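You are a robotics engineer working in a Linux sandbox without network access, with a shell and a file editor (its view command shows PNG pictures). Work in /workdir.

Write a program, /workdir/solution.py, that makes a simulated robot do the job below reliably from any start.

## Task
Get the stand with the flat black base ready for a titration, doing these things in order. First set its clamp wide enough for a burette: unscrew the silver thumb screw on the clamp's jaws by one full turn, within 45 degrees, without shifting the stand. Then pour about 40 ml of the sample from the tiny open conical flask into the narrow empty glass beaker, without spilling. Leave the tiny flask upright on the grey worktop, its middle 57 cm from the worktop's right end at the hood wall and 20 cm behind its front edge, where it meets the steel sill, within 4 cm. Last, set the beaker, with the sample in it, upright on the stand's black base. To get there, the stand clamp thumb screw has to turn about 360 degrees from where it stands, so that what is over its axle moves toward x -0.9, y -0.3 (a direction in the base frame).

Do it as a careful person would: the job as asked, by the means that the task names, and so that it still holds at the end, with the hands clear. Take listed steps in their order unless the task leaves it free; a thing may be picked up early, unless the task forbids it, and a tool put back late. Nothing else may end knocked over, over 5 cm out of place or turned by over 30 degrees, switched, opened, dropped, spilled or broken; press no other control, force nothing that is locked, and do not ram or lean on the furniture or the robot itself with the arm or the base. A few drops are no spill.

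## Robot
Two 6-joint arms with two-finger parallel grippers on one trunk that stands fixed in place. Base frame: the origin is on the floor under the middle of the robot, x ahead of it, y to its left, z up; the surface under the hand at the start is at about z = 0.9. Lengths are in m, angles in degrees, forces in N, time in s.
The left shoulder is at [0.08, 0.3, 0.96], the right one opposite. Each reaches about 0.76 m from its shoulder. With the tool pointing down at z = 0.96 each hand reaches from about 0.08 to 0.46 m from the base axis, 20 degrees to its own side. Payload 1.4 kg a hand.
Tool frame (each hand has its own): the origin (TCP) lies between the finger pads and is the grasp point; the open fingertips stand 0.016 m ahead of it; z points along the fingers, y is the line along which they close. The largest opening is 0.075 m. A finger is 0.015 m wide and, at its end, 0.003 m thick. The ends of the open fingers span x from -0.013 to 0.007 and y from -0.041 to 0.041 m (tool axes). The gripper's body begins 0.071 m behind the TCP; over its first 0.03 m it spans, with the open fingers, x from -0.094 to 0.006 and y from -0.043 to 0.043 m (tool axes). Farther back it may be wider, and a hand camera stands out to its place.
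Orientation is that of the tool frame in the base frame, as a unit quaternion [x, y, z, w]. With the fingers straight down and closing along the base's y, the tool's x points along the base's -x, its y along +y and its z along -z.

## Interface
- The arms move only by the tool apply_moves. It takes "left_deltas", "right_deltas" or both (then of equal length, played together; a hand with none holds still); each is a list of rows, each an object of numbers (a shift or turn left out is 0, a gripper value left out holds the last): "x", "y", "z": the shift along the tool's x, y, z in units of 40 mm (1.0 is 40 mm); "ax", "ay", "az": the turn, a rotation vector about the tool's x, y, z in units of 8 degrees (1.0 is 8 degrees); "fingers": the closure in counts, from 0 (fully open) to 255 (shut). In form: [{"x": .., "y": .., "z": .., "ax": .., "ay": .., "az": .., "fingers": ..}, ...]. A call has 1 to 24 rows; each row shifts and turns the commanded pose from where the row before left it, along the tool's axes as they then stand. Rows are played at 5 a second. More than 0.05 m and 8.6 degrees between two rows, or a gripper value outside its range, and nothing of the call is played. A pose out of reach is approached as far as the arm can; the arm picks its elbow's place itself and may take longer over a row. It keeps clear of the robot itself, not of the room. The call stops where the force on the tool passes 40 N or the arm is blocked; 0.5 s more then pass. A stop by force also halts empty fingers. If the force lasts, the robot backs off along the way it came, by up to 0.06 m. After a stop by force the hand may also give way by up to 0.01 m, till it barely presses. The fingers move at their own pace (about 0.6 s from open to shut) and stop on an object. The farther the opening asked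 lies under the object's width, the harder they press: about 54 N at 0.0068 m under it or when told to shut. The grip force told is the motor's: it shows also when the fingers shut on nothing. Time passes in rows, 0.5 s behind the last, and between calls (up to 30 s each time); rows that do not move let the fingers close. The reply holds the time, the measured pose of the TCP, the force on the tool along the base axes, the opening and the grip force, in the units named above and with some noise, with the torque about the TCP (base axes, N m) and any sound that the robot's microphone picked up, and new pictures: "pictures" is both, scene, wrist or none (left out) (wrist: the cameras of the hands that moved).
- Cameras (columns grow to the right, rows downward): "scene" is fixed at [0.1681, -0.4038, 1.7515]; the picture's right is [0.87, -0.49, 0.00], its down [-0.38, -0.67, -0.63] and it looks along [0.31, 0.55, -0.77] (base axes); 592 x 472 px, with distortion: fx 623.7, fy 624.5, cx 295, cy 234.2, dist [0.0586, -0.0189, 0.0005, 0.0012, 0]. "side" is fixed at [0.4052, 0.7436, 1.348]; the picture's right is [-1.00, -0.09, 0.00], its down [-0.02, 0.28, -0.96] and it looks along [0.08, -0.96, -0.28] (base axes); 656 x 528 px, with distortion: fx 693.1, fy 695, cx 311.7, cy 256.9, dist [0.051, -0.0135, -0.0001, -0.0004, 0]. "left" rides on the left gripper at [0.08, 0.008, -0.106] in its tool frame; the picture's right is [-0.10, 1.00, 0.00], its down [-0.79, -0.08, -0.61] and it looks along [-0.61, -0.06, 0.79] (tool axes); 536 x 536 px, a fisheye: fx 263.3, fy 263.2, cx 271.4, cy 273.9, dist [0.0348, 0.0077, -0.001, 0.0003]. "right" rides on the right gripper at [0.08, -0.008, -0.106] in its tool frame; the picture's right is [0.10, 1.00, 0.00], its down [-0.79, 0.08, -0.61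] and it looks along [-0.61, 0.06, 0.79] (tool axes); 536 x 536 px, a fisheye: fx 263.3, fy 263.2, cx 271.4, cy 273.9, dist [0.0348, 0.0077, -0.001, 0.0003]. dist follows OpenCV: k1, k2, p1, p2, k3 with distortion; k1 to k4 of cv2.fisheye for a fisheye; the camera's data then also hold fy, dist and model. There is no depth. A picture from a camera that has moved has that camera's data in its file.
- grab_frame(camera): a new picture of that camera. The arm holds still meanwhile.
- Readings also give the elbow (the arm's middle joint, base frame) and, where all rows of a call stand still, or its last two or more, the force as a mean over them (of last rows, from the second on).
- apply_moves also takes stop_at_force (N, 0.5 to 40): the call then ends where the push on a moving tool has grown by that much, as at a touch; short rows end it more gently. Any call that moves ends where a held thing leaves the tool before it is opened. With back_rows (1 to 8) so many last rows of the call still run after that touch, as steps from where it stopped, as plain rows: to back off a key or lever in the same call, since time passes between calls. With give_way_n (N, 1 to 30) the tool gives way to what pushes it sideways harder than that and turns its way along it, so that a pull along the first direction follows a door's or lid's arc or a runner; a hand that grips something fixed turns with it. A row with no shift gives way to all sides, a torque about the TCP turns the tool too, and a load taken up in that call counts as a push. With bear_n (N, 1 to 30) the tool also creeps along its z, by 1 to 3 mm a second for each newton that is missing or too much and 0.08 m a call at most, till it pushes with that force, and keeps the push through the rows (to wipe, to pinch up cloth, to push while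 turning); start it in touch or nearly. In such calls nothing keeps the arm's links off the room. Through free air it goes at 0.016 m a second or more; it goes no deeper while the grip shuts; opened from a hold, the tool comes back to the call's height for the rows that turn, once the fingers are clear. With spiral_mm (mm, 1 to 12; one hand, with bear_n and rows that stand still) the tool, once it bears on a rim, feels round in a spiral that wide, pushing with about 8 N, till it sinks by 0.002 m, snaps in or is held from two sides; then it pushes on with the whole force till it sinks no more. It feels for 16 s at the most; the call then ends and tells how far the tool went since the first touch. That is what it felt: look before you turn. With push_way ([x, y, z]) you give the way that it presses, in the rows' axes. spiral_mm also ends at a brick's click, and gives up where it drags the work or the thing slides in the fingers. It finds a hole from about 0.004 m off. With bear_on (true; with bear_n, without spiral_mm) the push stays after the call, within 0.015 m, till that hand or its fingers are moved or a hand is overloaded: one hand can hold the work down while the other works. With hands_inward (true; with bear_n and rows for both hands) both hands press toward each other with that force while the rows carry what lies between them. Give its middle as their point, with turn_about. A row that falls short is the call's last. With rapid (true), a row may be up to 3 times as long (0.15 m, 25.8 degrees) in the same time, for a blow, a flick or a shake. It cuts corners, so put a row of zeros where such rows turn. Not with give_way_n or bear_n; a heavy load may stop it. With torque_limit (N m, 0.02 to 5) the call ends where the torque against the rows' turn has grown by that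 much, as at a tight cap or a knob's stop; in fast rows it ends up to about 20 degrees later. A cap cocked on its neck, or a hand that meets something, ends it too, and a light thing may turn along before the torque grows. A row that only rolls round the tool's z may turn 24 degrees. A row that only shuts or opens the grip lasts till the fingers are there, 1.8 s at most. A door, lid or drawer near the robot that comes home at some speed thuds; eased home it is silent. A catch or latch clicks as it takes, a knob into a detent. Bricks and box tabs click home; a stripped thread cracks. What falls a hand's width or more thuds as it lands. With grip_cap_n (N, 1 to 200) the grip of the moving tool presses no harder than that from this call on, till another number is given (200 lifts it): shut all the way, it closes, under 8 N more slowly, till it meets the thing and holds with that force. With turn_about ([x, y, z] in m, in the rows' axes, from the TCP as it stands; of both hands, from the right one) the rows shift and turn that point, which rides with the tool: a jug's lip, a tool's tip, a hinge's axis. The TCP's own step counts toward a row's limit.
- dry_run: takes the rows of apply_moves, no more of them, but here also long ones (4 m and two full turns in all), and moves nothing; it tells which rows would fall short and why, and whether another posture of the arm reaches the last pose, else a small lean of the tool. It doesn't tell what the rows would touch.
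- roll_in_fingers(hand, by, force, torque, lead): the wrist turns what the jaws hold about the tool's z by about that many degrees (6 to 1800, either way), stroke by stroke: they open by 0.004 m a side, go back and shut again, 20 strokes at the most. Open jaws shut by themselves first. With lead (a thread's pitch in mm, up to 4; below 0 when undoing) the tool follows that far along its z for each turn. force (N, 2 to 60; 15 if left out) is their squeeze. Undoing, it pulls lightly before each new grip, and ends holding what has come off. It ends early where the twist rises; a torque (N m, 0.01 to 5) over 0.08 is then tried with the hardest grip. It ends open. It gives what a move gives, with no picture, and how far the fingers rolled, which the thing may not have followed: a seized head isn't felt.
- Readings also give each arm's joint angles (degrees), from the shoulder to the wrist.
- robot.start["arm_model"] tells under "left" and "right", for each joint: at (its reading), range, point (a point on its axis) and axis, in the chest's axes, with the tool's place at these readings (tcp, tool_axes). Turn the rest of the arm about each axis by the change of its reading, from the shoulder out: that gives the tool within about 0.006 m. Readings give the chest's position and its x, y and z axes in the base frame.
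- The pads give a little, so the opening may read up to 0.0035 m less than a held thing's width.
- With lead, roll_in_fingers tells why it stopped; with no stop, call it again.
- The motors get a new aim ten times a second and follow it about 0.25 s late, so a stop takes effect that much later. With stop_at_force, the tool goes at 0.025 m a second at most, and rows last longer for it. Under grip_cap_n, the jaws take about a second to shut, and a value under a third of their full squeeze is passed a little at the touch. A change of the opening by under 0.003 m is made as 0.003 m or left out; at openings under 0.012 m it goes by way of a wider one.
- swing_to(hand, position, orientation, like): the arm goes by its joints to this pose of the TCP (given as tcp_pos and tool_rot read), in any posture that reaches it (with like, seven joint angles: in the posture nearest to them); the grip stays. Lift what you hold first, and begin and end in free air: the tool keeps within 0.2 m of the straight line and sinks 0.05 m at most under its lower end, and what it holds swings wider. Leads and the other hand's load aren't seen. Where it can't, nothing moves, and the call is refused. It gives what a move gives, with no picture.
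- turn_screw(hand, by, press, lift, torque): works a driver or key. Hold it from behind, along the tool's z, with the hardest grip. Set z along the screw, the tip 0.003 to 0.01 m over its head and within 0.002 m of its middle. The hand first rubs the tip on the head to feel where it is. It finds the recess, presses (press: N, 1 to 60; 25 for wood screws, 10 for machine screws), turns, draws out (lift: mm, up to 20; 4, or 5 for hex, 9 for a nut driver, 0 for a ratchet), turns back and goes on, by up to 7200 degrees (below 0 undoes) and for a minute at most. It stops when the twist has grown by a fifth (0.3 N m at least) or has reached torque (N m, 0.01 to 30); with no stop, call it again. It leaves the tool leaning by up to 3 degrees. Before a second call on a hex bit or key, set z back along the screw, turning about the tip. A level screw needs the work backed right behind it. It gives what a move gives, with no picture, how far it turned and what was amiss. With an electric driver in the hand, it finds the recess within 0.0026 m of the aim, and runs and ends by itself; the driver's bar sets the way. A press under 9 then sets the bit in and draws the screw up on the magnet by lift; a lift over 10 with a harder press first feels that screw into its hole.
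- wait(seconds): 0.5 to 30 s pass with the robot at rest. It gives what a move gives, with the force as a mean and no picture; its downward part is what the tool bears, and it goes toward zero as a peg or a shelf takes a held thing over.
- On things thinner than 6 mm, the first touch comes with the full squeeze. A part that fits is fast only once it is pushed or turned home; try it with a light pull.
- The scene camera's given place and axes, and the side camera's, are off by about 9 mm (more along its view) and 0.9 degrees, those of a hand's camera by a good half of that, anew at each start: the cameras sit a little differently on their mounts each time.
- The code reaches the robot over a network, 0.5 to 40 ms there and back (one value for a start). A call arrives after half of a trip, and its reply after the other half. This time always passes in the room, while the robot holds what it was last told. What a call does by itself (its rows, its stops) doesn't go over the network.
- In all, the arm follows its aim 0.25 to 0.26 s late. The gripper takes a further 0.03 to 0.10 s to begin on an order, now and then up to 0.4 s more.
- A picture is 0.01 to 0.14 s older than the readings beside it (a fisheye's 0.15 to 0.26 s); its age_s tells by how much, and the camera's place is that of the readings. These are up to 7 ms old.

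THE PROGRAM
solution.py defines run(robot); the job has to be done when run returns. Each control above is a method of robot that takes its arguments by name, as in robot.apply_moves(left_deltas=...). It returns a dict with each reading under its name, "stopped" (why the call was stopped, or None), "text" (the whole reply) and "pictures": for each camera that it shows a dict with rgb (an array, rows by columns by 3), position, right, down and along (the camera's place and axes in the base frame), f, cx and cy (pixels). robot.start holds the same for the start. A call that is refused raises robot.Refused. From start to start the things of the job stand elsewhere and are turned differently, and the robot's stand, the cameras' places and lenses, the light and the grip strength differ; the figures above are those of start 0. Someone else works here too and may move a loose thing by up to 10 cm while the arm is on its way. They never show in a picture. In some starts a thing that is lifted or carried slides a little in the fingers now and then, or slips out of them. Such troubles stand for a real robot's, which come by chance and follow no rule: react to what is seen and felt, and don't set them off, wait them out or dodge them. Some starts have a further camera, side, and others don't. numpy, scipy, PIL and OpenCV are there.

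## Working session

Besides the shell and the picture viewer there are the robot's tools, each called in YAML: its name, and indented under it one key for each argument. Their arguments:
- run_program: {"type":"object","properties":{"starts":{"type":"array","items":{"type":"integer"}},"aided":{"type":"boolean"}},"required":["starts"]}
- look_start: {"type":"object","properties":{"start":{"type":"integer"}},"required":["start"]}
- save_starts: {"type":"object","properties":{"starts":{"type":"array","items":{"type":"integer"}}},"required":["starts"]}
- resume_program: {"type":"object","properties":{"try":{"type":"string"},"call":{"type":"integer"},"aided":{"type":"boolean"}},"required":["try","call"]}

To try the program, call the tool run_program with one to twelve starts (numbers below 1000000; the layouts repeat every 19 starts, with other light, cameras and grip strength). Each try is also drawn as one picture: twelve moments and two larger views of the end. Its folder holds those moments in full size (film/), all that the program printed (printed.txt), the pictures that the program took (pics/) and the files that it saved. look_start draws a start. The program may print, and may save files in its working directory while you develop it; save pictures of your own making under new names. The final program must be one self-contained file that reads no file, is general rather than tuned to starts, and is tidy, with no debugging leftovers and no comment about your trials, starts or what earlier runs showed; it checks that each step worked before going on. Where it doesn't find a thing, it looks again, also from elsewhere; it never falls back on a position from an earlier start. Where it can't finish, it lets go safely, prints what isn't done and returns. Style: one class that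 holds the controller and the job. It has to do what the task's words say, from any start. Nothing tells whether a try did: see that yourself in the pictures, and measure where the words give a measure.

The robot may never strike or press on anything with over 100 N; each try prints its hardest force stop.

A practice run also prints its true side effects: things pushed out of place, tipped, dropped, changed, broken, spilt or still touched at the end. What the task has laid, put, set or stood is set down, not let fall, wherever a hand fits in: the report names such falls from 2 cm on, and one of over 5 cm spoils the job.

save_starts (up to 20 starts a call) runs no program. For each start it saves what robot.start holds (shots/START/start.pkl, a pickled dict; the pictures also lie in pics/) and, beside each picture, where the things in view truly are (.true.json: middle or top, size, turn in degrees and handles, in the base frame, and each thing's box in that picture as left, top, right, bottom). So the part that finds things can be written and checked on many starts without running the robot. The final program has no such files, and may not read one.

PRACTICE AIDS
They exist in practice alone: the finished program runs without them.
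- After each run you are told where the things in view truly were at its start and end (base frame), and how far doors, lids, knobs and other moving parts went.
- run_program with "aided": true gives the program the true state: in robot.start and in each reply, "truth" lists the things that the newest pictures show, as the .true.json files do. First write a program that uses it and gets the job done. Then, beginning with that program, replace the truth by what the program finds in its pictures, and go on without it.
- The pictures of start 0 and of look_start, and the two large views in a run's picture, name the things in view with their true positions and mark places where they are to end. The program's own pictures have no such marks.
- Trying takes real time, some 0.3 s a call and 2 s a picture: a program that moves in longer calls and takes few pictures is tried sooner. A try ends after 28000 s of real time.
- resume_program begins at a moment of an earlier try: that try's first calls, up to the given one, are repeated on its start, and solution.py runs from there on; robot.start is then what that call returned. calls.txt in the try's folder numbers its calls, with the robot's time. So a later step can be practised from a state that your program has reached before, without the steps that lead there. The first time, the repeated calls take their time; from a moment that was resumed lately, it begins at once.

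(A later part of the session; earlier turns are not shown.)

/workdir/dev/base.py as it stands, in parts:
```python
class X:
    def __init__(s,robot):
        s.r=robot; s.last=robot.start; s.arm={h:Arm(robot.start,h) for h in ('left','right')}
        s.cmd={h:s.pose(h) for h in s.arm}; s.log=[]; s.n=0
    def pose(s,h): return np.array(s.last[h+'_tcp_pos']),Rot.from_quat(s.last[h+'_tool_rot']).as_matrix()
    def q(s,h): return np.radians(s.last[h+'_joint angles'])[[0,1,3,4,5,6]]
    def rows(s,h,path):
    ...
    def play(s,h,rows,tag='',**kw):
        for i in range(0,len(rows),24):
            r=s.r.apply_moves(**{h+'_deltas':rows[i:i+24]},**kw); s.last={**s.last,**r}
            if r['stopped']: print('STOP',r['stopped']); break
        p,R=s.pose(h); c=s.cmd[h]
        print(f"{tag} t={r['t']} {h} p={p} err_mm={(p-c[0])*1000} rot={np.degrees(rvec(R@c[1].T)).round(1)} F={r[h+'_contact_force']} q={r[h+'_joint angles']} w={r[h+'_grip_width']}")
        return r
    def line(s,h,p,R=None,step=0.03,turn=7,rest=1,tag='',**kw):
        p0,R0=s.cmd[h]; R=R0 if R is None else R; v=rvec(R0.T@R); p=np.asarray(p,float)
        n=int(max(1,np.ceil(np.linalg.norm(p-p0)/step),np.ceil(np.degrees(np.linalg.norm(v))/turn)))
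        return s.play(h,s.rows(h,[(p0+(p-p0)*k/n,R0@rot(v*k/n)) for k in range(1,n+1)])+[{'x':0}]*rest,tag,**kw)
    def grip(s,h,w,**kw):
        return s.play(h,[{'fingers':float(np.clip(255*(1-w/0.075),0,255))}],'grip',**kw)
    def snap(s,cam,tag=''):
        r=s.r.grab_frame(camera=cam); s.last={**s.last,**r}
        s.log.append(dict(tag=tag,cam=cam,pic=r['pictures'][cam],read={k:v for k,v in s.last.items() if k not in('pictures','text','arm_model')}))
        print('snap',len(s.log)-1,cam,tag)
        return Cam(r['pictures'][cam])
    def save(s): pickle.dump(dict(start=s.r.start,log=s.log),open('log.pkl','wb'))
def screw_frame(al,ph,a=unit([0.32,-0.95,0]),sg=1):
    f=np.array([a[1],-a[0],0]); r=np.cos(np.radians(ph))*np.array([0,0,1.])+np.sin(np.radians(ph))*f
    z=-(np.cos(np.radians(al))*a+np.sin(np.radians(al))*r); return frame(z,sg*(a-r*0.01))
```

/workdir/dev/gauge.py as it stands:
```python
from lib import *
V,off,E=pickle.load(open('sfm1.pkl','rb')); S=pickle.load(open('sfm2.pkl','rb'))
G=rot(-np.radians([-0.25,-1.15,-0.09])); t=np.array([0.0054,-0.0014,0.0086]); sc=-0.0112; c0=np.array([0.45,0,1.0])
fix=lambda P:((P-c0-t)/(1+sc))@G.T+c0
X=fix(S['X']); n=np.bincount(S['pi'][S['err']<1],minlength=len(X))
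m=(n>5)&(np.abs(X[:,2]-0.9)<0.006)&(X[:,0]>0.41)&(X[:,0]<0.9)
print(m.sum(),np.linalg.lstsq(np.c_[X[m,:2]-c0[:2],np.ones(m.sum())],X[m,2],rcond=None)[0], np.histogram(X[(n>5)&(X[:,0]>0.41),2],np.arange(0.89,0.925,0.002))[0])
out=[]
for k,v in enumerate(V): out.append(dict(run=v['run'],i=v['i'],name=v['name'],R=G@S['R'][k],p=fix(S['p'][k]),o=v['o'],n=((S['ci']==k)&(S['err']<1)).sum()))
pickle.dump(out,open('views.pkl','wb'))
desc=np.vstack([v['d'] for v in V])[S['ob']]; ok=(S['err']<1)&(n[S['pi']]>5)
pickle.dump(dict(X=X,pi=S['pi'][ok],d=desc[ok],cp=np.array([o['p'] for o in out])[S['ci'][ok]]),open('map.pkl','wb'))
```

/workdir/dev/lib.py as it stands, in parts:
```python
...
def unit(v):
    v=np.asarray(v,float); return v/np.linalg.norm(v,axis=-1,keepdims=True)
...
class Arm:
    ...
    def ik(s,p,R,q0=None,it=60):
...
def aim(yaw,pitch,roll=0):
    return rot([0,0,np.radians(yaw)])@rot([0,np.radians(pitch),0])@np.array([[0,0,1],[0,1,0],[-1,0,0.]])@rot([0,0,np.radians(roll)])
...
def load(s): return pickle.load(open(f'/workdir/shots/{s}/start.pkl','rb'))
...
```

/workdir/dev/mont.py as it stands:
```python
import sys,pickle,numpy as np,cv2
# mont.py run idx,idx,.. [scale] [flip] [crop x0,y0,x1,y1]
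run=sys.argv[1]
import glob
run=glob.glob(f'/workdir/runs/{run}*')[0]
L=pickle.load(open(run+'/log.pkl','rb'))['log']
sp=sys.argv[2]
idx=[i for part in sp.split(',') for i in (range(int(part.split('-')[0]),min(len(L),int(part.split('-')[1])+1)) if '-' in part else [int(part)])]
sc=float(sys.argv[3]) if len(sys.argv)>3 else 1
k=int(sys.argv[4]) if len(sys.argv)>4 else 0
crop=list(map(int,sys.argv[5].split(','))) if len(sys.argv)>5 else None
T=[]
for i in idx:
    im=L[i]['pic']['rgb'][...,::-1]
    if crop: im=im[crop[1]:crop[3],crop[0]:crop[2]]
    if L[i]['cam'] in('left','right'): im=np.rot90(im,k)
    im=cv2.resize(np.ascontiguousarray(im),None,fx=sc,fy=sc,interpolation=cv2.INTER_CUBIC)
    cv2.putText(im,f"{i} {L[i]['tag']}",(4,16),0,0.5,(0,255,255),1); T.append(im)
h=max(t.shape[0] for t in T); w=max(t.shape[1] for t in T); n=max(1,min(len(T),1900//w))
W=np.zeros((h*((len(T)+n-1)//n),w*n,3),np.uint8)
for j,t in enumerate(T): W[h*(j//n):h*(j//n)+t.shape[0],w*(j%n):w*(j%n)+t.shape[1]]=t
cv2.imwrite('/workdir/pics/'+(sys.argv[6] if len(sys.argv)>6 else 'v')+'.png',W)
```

View /workdir/pics/b.png

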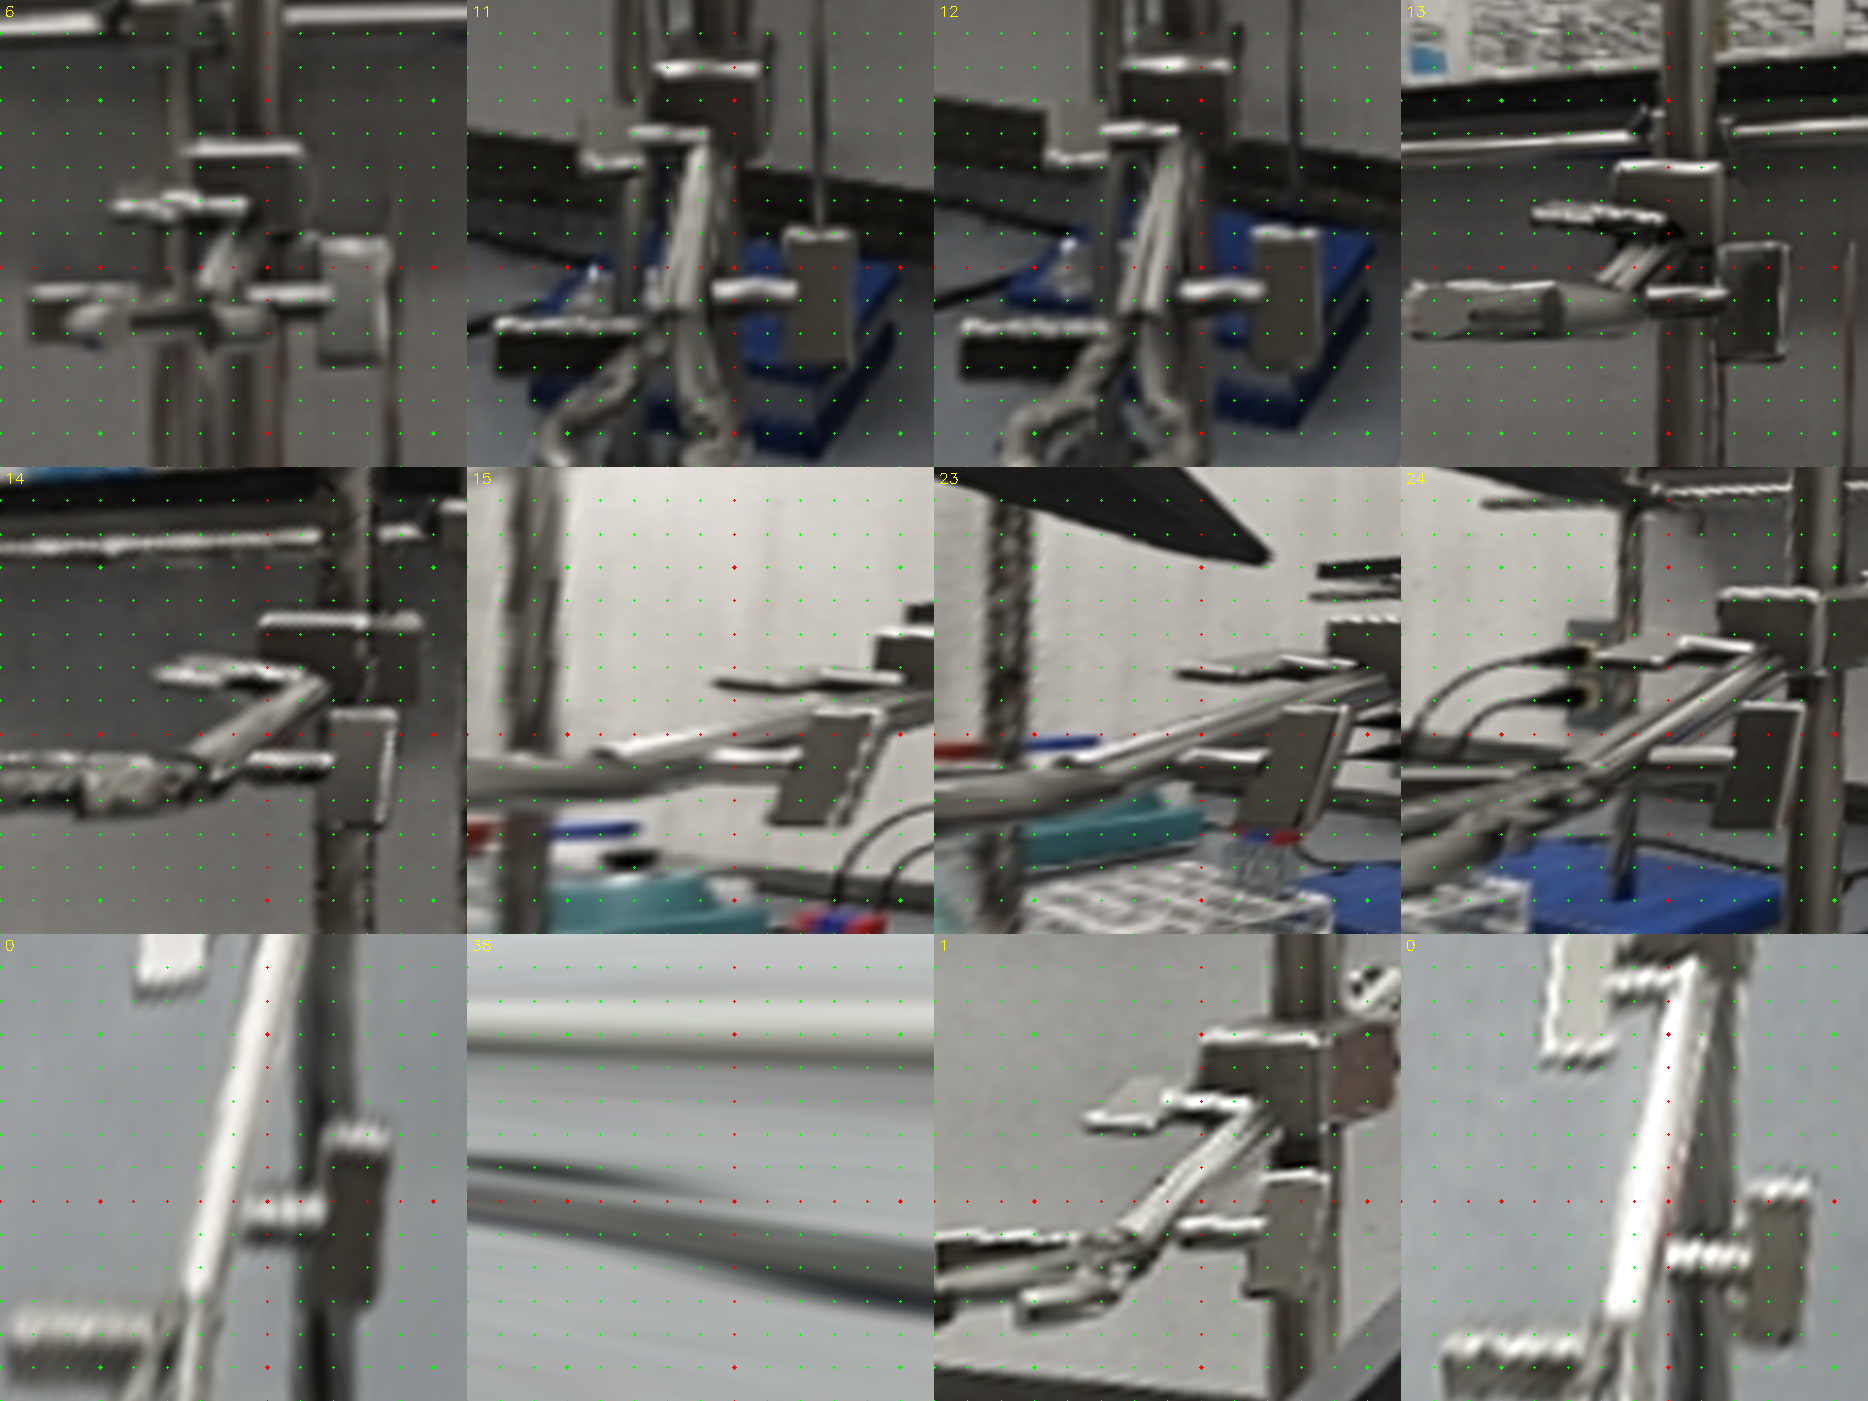

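```bash
cd /workdir/dev; python3 - <<'E'
s=open('base.py').read()
s=s.replace("s.log=[]; s.n=0","s.log=[]; s.n=0; s.f=open('dbg.txt','w'); s.tr=[]")
s=s.replace("        print(f\"{tag} t=","        s.tr.append(dict(tag=tag,h=h,cmd=c,p=p,R=R,q=s.q(h),t=r['t'],F=r[h+'_contact_force'],w=r[h+'_grip_width'],text=r['text']))\n        s.say(f\"{tag} t=")
s=s.replace("print('snap'","s.say('snap'").replace("log=s.log)","log=s.log,tr=s.tr)")
s=s.replace("    def q(s,h)","    def say(s,*a): print(*a,file=s.f,flush=True)\n    def q(s,h)")
s=s.replace("        n=int(max(1,np.ceil","        if s.arm[h].ik(p,R,s.q(h))[1]>1e-3: print('UNREACHABLE',p); return\n        n=int(max(1,np.ceil")
open('base.py','w').write(s)
s=open('gauge.py').read()
s=s.replace("@G.T+c0","@G.T+c0+np.array([0.0043,0.0014,0.0046])")
open('gauge.py','w').write(s)
E
python3 gauge.py
cat > e3.py <<'E'
def run(robot):
    x=X(robot); h='right'
    T={t['name']:t for t in robot.start['truth']}
    o=np.array(T['hood worktop']['centre'])-[0.725,0.905,0.885]
    W=np.array([0.558,-0.095,1.11])+o
    x.line(h,[0.36,-0.25,1.15],aim(20,40))
    x.line('left',[0.30,0.15,1.2],aim(-30,40))
    x.line('left',[0.30,0.06,1.3],aim(-40,5))
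    x.line(h,[0.36,-0.1,1.3],aim(30,5))
    for hh in ('left','right'):
        for w in (0.075,0.05,0.025,0.0,0.075):
            x.grip(hh,w); x.snap(hh,f'w {w}')
    x.line('left',[0.24,0.03,1.26],aim(-60,20))
    for p,R in (([0.36,-0.08,1.2],aim(10,0)),([0.36,-0.08,1.2],aim(10,0,-80)),([0.36,-0.08,1.2],aim(10,0,80)),([0.32,-0.06,1.2],aim(50,0,0)),([0.32,-0.08,1.17],aim(20,40,0))):
        x.line(h,p,R); x.snap('left','other')
    x.line('left',[0.25,0.25,1.15],aim(-20,40))
    x.line(h,[0.42,-0.16,1.15],aim(30,30,-45))
    R=screw_frame(60,70); c=W-0.06*R[:,2]; x.line(h,c,R)
    a=unit([0.32,-0.95,0]); f=np.array([a[1],-a[0],0])
    for nm,d in (('up',np.array([0,0,1.])),('f',f),('a',a)):
        for k in list(range(1,13))+list(range(11,-13,-1))+list(range(-11,1)):
            x.line(h,c+d*k*0.001,R,rest=0,tag=f'{nm} {k}')
    for k in range(1,37):
        t=k*np.pi/6; x.line(h,c+0.008*(np.sin(t)*f+np.cos(t)*np.array([0,0,1.])),R,rest=0,tag=f'circ {k}')
    x.save()
E
cat lib.py base.py e3.py > ../solution.py
```

```text
235 [-0.0017  0.001   0.901 ] [ 4 11 25 34 54 35 53 44 26 30 31 38 36 51 63 29 32]
```

run_program:
  starts: [0]
  aided: true

```text
start 0: the program ran to its end; ended at 177 s after 218 calls; force stops 0; side effects: none; picture: runs/004_start0/film.png
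truly, at the start (base frame, m): stand clamp thumb screw middle [0.557, -0.092, 1.11], turned to 0.0 degrees (shut 0.0, open 720.0); tiny conical flask middle [0.46, 0.15, 0.953], turned -90.0 degrees; narrow beaker middle [0.447, 0.059, 0.941], turned -32.0 degrees; hood worktop middle [0.725, 0.905, 0.885], turned -90.0 degrees; retort stand base top [0.517, -0.087, 0.919], turned -90.0 degrees; heat knob middle [0.429, 0.335, 0.966], turned to 0.0 degrees (shut 0.0, open 270.0); spare hose middle [0.427, -0.26, 0.892]; pliers middle [0.471, -0.341, 0.907], turned 173.0 degrees; stir knob middle [0.429, 0.24, 0.966], turned to 90.0 degrees (shut 0.0, open 270.0); pliers handle middle [0.457, -0.368, 0.907], turned to -0.0 degrees (shut 0.0, open 24.0); funnel adaptor middle [0.58, -0.329, 1.059], turned -90.0 degrees; filter flask middle [0.58, -0.321, 0.975], turned -90.0 degrees; funnel clamp middle [0.58, -0.366, 1.09], turned -90.0 degrees; white wipe middle [0.492, -0.436, 0.901], its own corners [[0.436, -0.409, 0.901], [0.439, -0.409, 0.902], [0.548, -0.412, 0.902], [0.545, -0.412, 0.901]], 55% lying open; filter funnel middle [0.58, -0.322, 1.167], turned -62.0 degrees; hotplate stirrer middle [0.513, 0.288, 1.15], turned -90.0 degrees
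truly, at the end (base frame, m): stand clamp thumb screw middle [0.557, -0.092, 1.11], turned to 0.0 degrees (shut 0.0, open 720.0); tiny conical flask middle [0.46, 0.15, 0.953], turned -90.0 degrees; narrow beaker middle [0.447, 0.059, 0.941], turned -32.0 degrees; hood worktop middle [0.725, 0.905, 0.885], turned -90.0 degrees; retort stand base top [0.517, -0.087, 0.919], turned -90.0 degrees; stand clamp jaw middle [0.527, -0.074, 1.109], turned to 0.1 degrees (shut 0.0, open 55.0); filter funnel middle [0.58, -0.322, 1.167], turned -62.0 degrees; retort stand middle [0.529, -0.065, 1.21], turned -90.0 degrees; funnel adaptor middle [0.58, -0.329, 1.059], turned -90.0 degrees; funnel clamp middle [0.58, -0.366, 1.09], turned -90.0 degrees; stir knob middle [0.429, 0.24, 0.966], turned to 90.0 degrees (shut 0.0, open 270.0); filter flask middle [0.58, -0.321, 0.975], turned -90.0 degrees; heat knob middle [0.429, 0.335, 0.966], turned to 0.0 degrees (shut 0.0, open 270.0); spare hose middle [0.427, -0.26, 0.892]; empty rack middle [0.733, -0.133, 0.928], turned -93.0 degrees; pliers middle [0.471, -0.341, 0.907], turned 173.0 degrees
truly, parts that move: stand clamp thumb screw turns from 0 (shut) to 720 (open) degrees: 0 at the start, 0 to 0 on the way, 0 at the end; heat knob turns from 0 (shut) to 270 (open) degrees: 0 at the start, 0 to 0 on the way, 0 at the end; stir knob turns from 0 (shut) to 270 (open) degrees: 90 at the start, 90 to 90 on the way, 90 at the end; pliers handle turns from 0 (shut) to 24 (open) degrees: -0 at the start, -0 to -0 on the way, -0 at the end; stand clamp jaw turns from 0 (shut) to 55 (open) degrees: 0.1 at the start, 0.1 to 0.1 on the way, 0.1 at the end; nitrogen valve turns from 0 (shut) to 180 (open) degrees: -0 at the start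, -0 to -0 on the way, -0 at the end; cold water valve turns from 0 (shut) to 180 (open) degrees: 180 at the start, 180 to 180 on the way, 180 at the end
```

```bash
cd /workdir/dev; head -c 900 ../runs/004_start0/printed.txt | head -5; python3 - <<'E'
from lib import *
D=pickle.load(open('/workdir/runs/004_start0/log.pkl','rb'))
a=unit([0.32,-0.95,0]); f=np.array([a[1],-a[0],0]); B=np.array([[0,0,1.],f,a])
tr=[t for t in D['tr'] if t['tag'][:2] in('up','f ','a ','ci')]
c0=[t for t in tr if t['tag']=='up 0'][0]['cmd'][0]; A=Arm(D['start'],'right')
for t in tr[:48:2]+tr[48:96:3]+tr[96:144:4]+tr[156:168]:
    q=A.ik(*t['cmd'],t['q'])[0]
    print(t['tag'],((t['cmd'][0]-c0)@B.T*1000).round(0),((t['p']-c0)@B.T*1000).round(1),np.degrees(t['q']-q).round(1))
print([(t['tag'],t['w']) for t in D['tr'] if t['tag']=='grip'])
E
python3 mont.py 004 5,6,7,8,10-14 1.15 2 0,0,700,700 a
```

```text
up 1 [1. 0. 0.] [-5.   2.6  0.7] [-0.1 -0.3  1.2 -0.1  0.1  0.2]
up 3 [3. 0. 0.] [-0.7  1.6  0.2] [-0.  -0.3  1.  -0.6  0.1  0.2]
up 5 [5. 0. 0.] [1.8 1.2 0.4] [-0.  -0.3  1.2 -1.   0.1  0.2]
up 7 [7. 0. 0.] [2.5 1.3 0.5] [-0.  -0.3  1.4 -1.2  0.1  0.2]
up 9 [9. 0. 0.] [5.1 1.  0.1] [-0.  -0.3  1.3 -1.1  0.1  0.2]
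up 11 [11.  0.  0.] [8.2 0.7 0.5] [-0.  -0.3  1.1 -1.2  0.1  0.2]
up 11 [11.  0.  0.] [8.7 0.8 0.2] [-0.  -0.3  1.  -0.9  0.1  0.2]
up 9 [9. 0. 0.] [ 8.9  1.1 -0.5] [ 0.1 -0.3  0.5 -0.5  0.1  0.2]
up 7 [7. 0. 0.] [ 8.6  0.9 -0.4] [ 0.1 -0.3  0.1 -0.1  0.1  0.2]
up 5 [5. 0. 0.] [ 7.1  0.7 -0.1] [ 0.1 -0.3  0.1 -0.1  0.1  0.2]
up 3 [3. 0. 0.] [ 6.1  0.6 -0.2] [-0.  -0.3  0.  -0.1  0.1  0.2]
up 1 [1. 0. 0.] [3.7 0.9 0.8] [-0.1 -0.3 -0.   0.1  0.1  0.2]
up -1 [-1.  0.  0.] [1.2 1.1 0.4] [-0.  -0.3  0.   0.   0.1  0.2]
up -3 [-3.  0.  0.] [1.3 0.9 0. ] [-0.  -0.4 -0.3  0.3  0.1  0.2]
up -5 [-5.  0.  0.] [-0.5  0.8 -0.1] [-0.  -0.4 -0.3  0.3  0.1  0.2]
up -7 [-7.  0.  0.] [-1.6  0.7  0.8] [-0.1 -0.4 -0.3  0.2  0.1  0.2]
up -9 [-9.  0.  0.] [-4.4  1.2  0.1] [-0.  -0.5 -0.3  0.2  0.1  0.2]
up -11 [-11.   0.   0.] [-6.8  1.2  0.5] [-0.  -0.5 -0.2  0.3  0.1  0.2]
up -11 [-11.   0.   0.] [-7.2  1.1  0.1] [-0.  -0.5  0.   0.   0.1  0.2]
up -9 [-9.  0.  0.] [-7.2  1.1  0.5] [-0.  -0.5  0.4 -0.4  0.1  0.2]
up -7 [-7.  0.  0.] [-7.1  1.1  0.1] [-0.  -0.3  0.8 -0.9  0.1  0.2]
up -5 [-5.  0.  0.] [-6.4  1.4 -0.5] [ 0.1 -0.4  1.  -1.   0.1  0.2]
up -3 [-3.  0.  0.] [-4.9  1.2  0.1] [-0.  -0.4  1.1 -1.1  0.1  0.2]
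up -1 [-1.  0.  0.] [-2.   0.6  0.3] [-0.  -0.4  0.9 -1.2  0.1  0.2]
f 1 [0. 1. 0.] [-0.9  0.8  0. ] [ 0.  -0.   0.7 -1.2  0.1  0.2]
f 4 [0. 4. 0.] [-0.7  1.4 -0.1] [ 0.1  0.4  0.1 -1.   0.1  0.2]
f 7 [0. 7. 0.] [-1.2  4.1  0.4] [ 0.   0.5  0.1 -1.   0.2  0.3]
f 10 [ 0. 10.  0.] [-0.6  6.7  0.2] [ 0.1  0.6 -0.1 -1.   0.3  0.3]
f 11 [ 0. 11. -0.] [0.3 8.7 0.1] [ 0.1  0.3  0.  -0.9  0.3  0.3]
f 8 [ 0.  8. -0.] [ 0.2  8.6 -0.1] [ 0.1 -0.2  0.6 -0.8  0.2  0.3]
f 5 [ 0.  5. -0.] [-0.3  7.3 -0.2] [ 0.1 -0.6  0.9 -0.8  0.2  0.2]
f 2 [0. 2. 0.] [-1.5  3.8  0.3] [-0.1 -0.4  0.9 -0.7  0.1  0.2]
f -1 [ 0. -1. -0.] [-1.6  1.5  0. ] [-0.  -0.6  1.1 -0.7  0.1  0.2]
f -4 [ 0. -4. -0.] [-1.1 -0.7 -0.2] [-0.1 -0.8  1.2 -0.7 -0.   0.2]
f -7 [ 0. -7. -0.] [-3.  -4.5  0. ] [-0.  -0.5  1.1 -0.6 -0.1  0.1]
f -10 [  0. -10.  -0.] [-1.5 -6.6  0.3] [-0.1 -0.7  1.3 -0.6 -0.1  0.1]
f -11 [  0. -11.   0.] [-2.4 -9.2  0.5] [-0.1 -0.4  1.  -0.6 -0.1  0.1]
f -8 [ 0. -8.  0.] [-2.2 -8.8  0.5] [-0.1  0.2  0.4 -0.6 -0.1  0.1]
f -5 [ 0. -5.  0.] [-2.6 -7.3  0.8] [-0.1  0.6  0.  -0.6 -0.   0.1]
f -2 [ 0. -2. -0.] [-0.5 -5.5  1. ] [-0.   0.6 -0.2 -0.7  0.   0.2]
a 1 [0. 0. 1.] [-1.9 -3.   0.7] [ 0.2  0.5 -0.  -0.8  0.2  0.3]
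a 5 [0. 0. 5.] [-1.9 -2.3  5.4] [ 0.   0.4  0.2 -0.9  0.3  0.4]
a 9 [ 0. -0.  9.] [-1.9 -1.8  8.6] [ 0.2  0.3  0.4 -0.9  0.4  0.4]
a 11 [ 0. -0. 11.] [-1.7 -1.6 11.2] [ 0.1  0.2  0.5 -1.1  0.2  0.4]
a 7 [0. 0. 7.] [-1.6 -1.5  8.8] [-0.3  0.3  0.3 -0.8 -0.2  0. ]
a 3 [0. 0. 3.] [-2.2 -1.9  5. ] [-0.3  0.5  0.1 -0.6 -0.4 -0.2]
a -1 [ 0. -0. -1.] [-2.5 -2.2  0.2] [-0.2  0.6 -0.1 -0.3 -0.2 -0.2]
a -5 [ 0. -0. -5.] [-3.1 -1.7 -3.6] [-0.3  0.5 -0.  -0.1 -0.2 -0.2]
a -9 [ 0.  0. -9.] [-3.8 -2.2 -7.7] [-0.2  0.7 -0.2  0.  -0.3 -0.2]
a -11 [  0.   0. -11.] [ -3.6  -1.3 -11. ] [ 0.   0.4  0.   0.  -0.1 -0.1]
a -7 [ 0. -0. -7.] [-3.4 -1.1 -8.2] [ 0.3  0.3  0.2 -0.2  0.5  0.2]
a -3 [ 0. -0. -3.] [-3.  -0.7 -3. ] [ 0.1  0.1  0.3 -0.4  0.3  0.4]
circ 13 [7. 4. 0.] [7.2 1.8 0.1] [ 0.1  0.3  0.2 -0.9  0.1  0.3]
circ 14 [ 4.  7. -0.] [ 0.8  5.  -0.2] [ 0.1  0.4  0.1 -0.4  0.2  0.4]
circ 15 [ 0.  8. -0.] [-5.1  6.7 -0.3] [ 0.2  0.5  0.1 -0.   0.2  0.4]
circ 16 [-4.  7. -0.] [-7.4  6.3  0.1] [ 0.1  0.2  0.2 -0.1  0.2  0.4]
circ 17 [-7.  4.  0.] [-5.3  5.4 -0. ] [ 0.1 -0.4  0.1  0.   0.1  0.3]
circ 18 [-8.  0.  0.] [-11.2   2.5  -0.7] [ 0.1 -0.5  0.7  0.   0.2  0.3]
circ 19 [-7. -4. -0.] [-10.6  -1.2  -0.6] [ 0.  -0.5  1.  -0.2 -0.   0.3]
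circ 20 [-4. -7.  0.] [-5.  -5.   0.2] [-0.  -0.5  1.  -0.8 -0.1  0.2]
circ 21 [ 0. -8.  0.] [-0.4 -6.3 -0.2] [-0.1 -0.5  1.2 -1.2  0.   0.2]
circ 22 [ 4. -7.  0.] [ 4.3 -6.4  0.4] [-0.  -0.3  0.7 -1.  -0.1  0.2]
circ 23 [ 7. -4. -0.] [ 2.1 -5.5  0.3] [ 0.   0.4  0.7 -1.  -0.   0.2]
circ 24 [8. 0. 0.] [ 7.2 -2.9  0.8] [-0.   0.5  0.1 -1.1  0.1  0.2]
[('grip', 0.075), ('grip', 0.05), ('grip', 0.0251), ('grip', 0.0), ('grip', 0.075), ('grip', 0.075), ('grip', 0.05), ('grip', 0.0251), ('grip', 0.0), ('grip', 0.075)]
```

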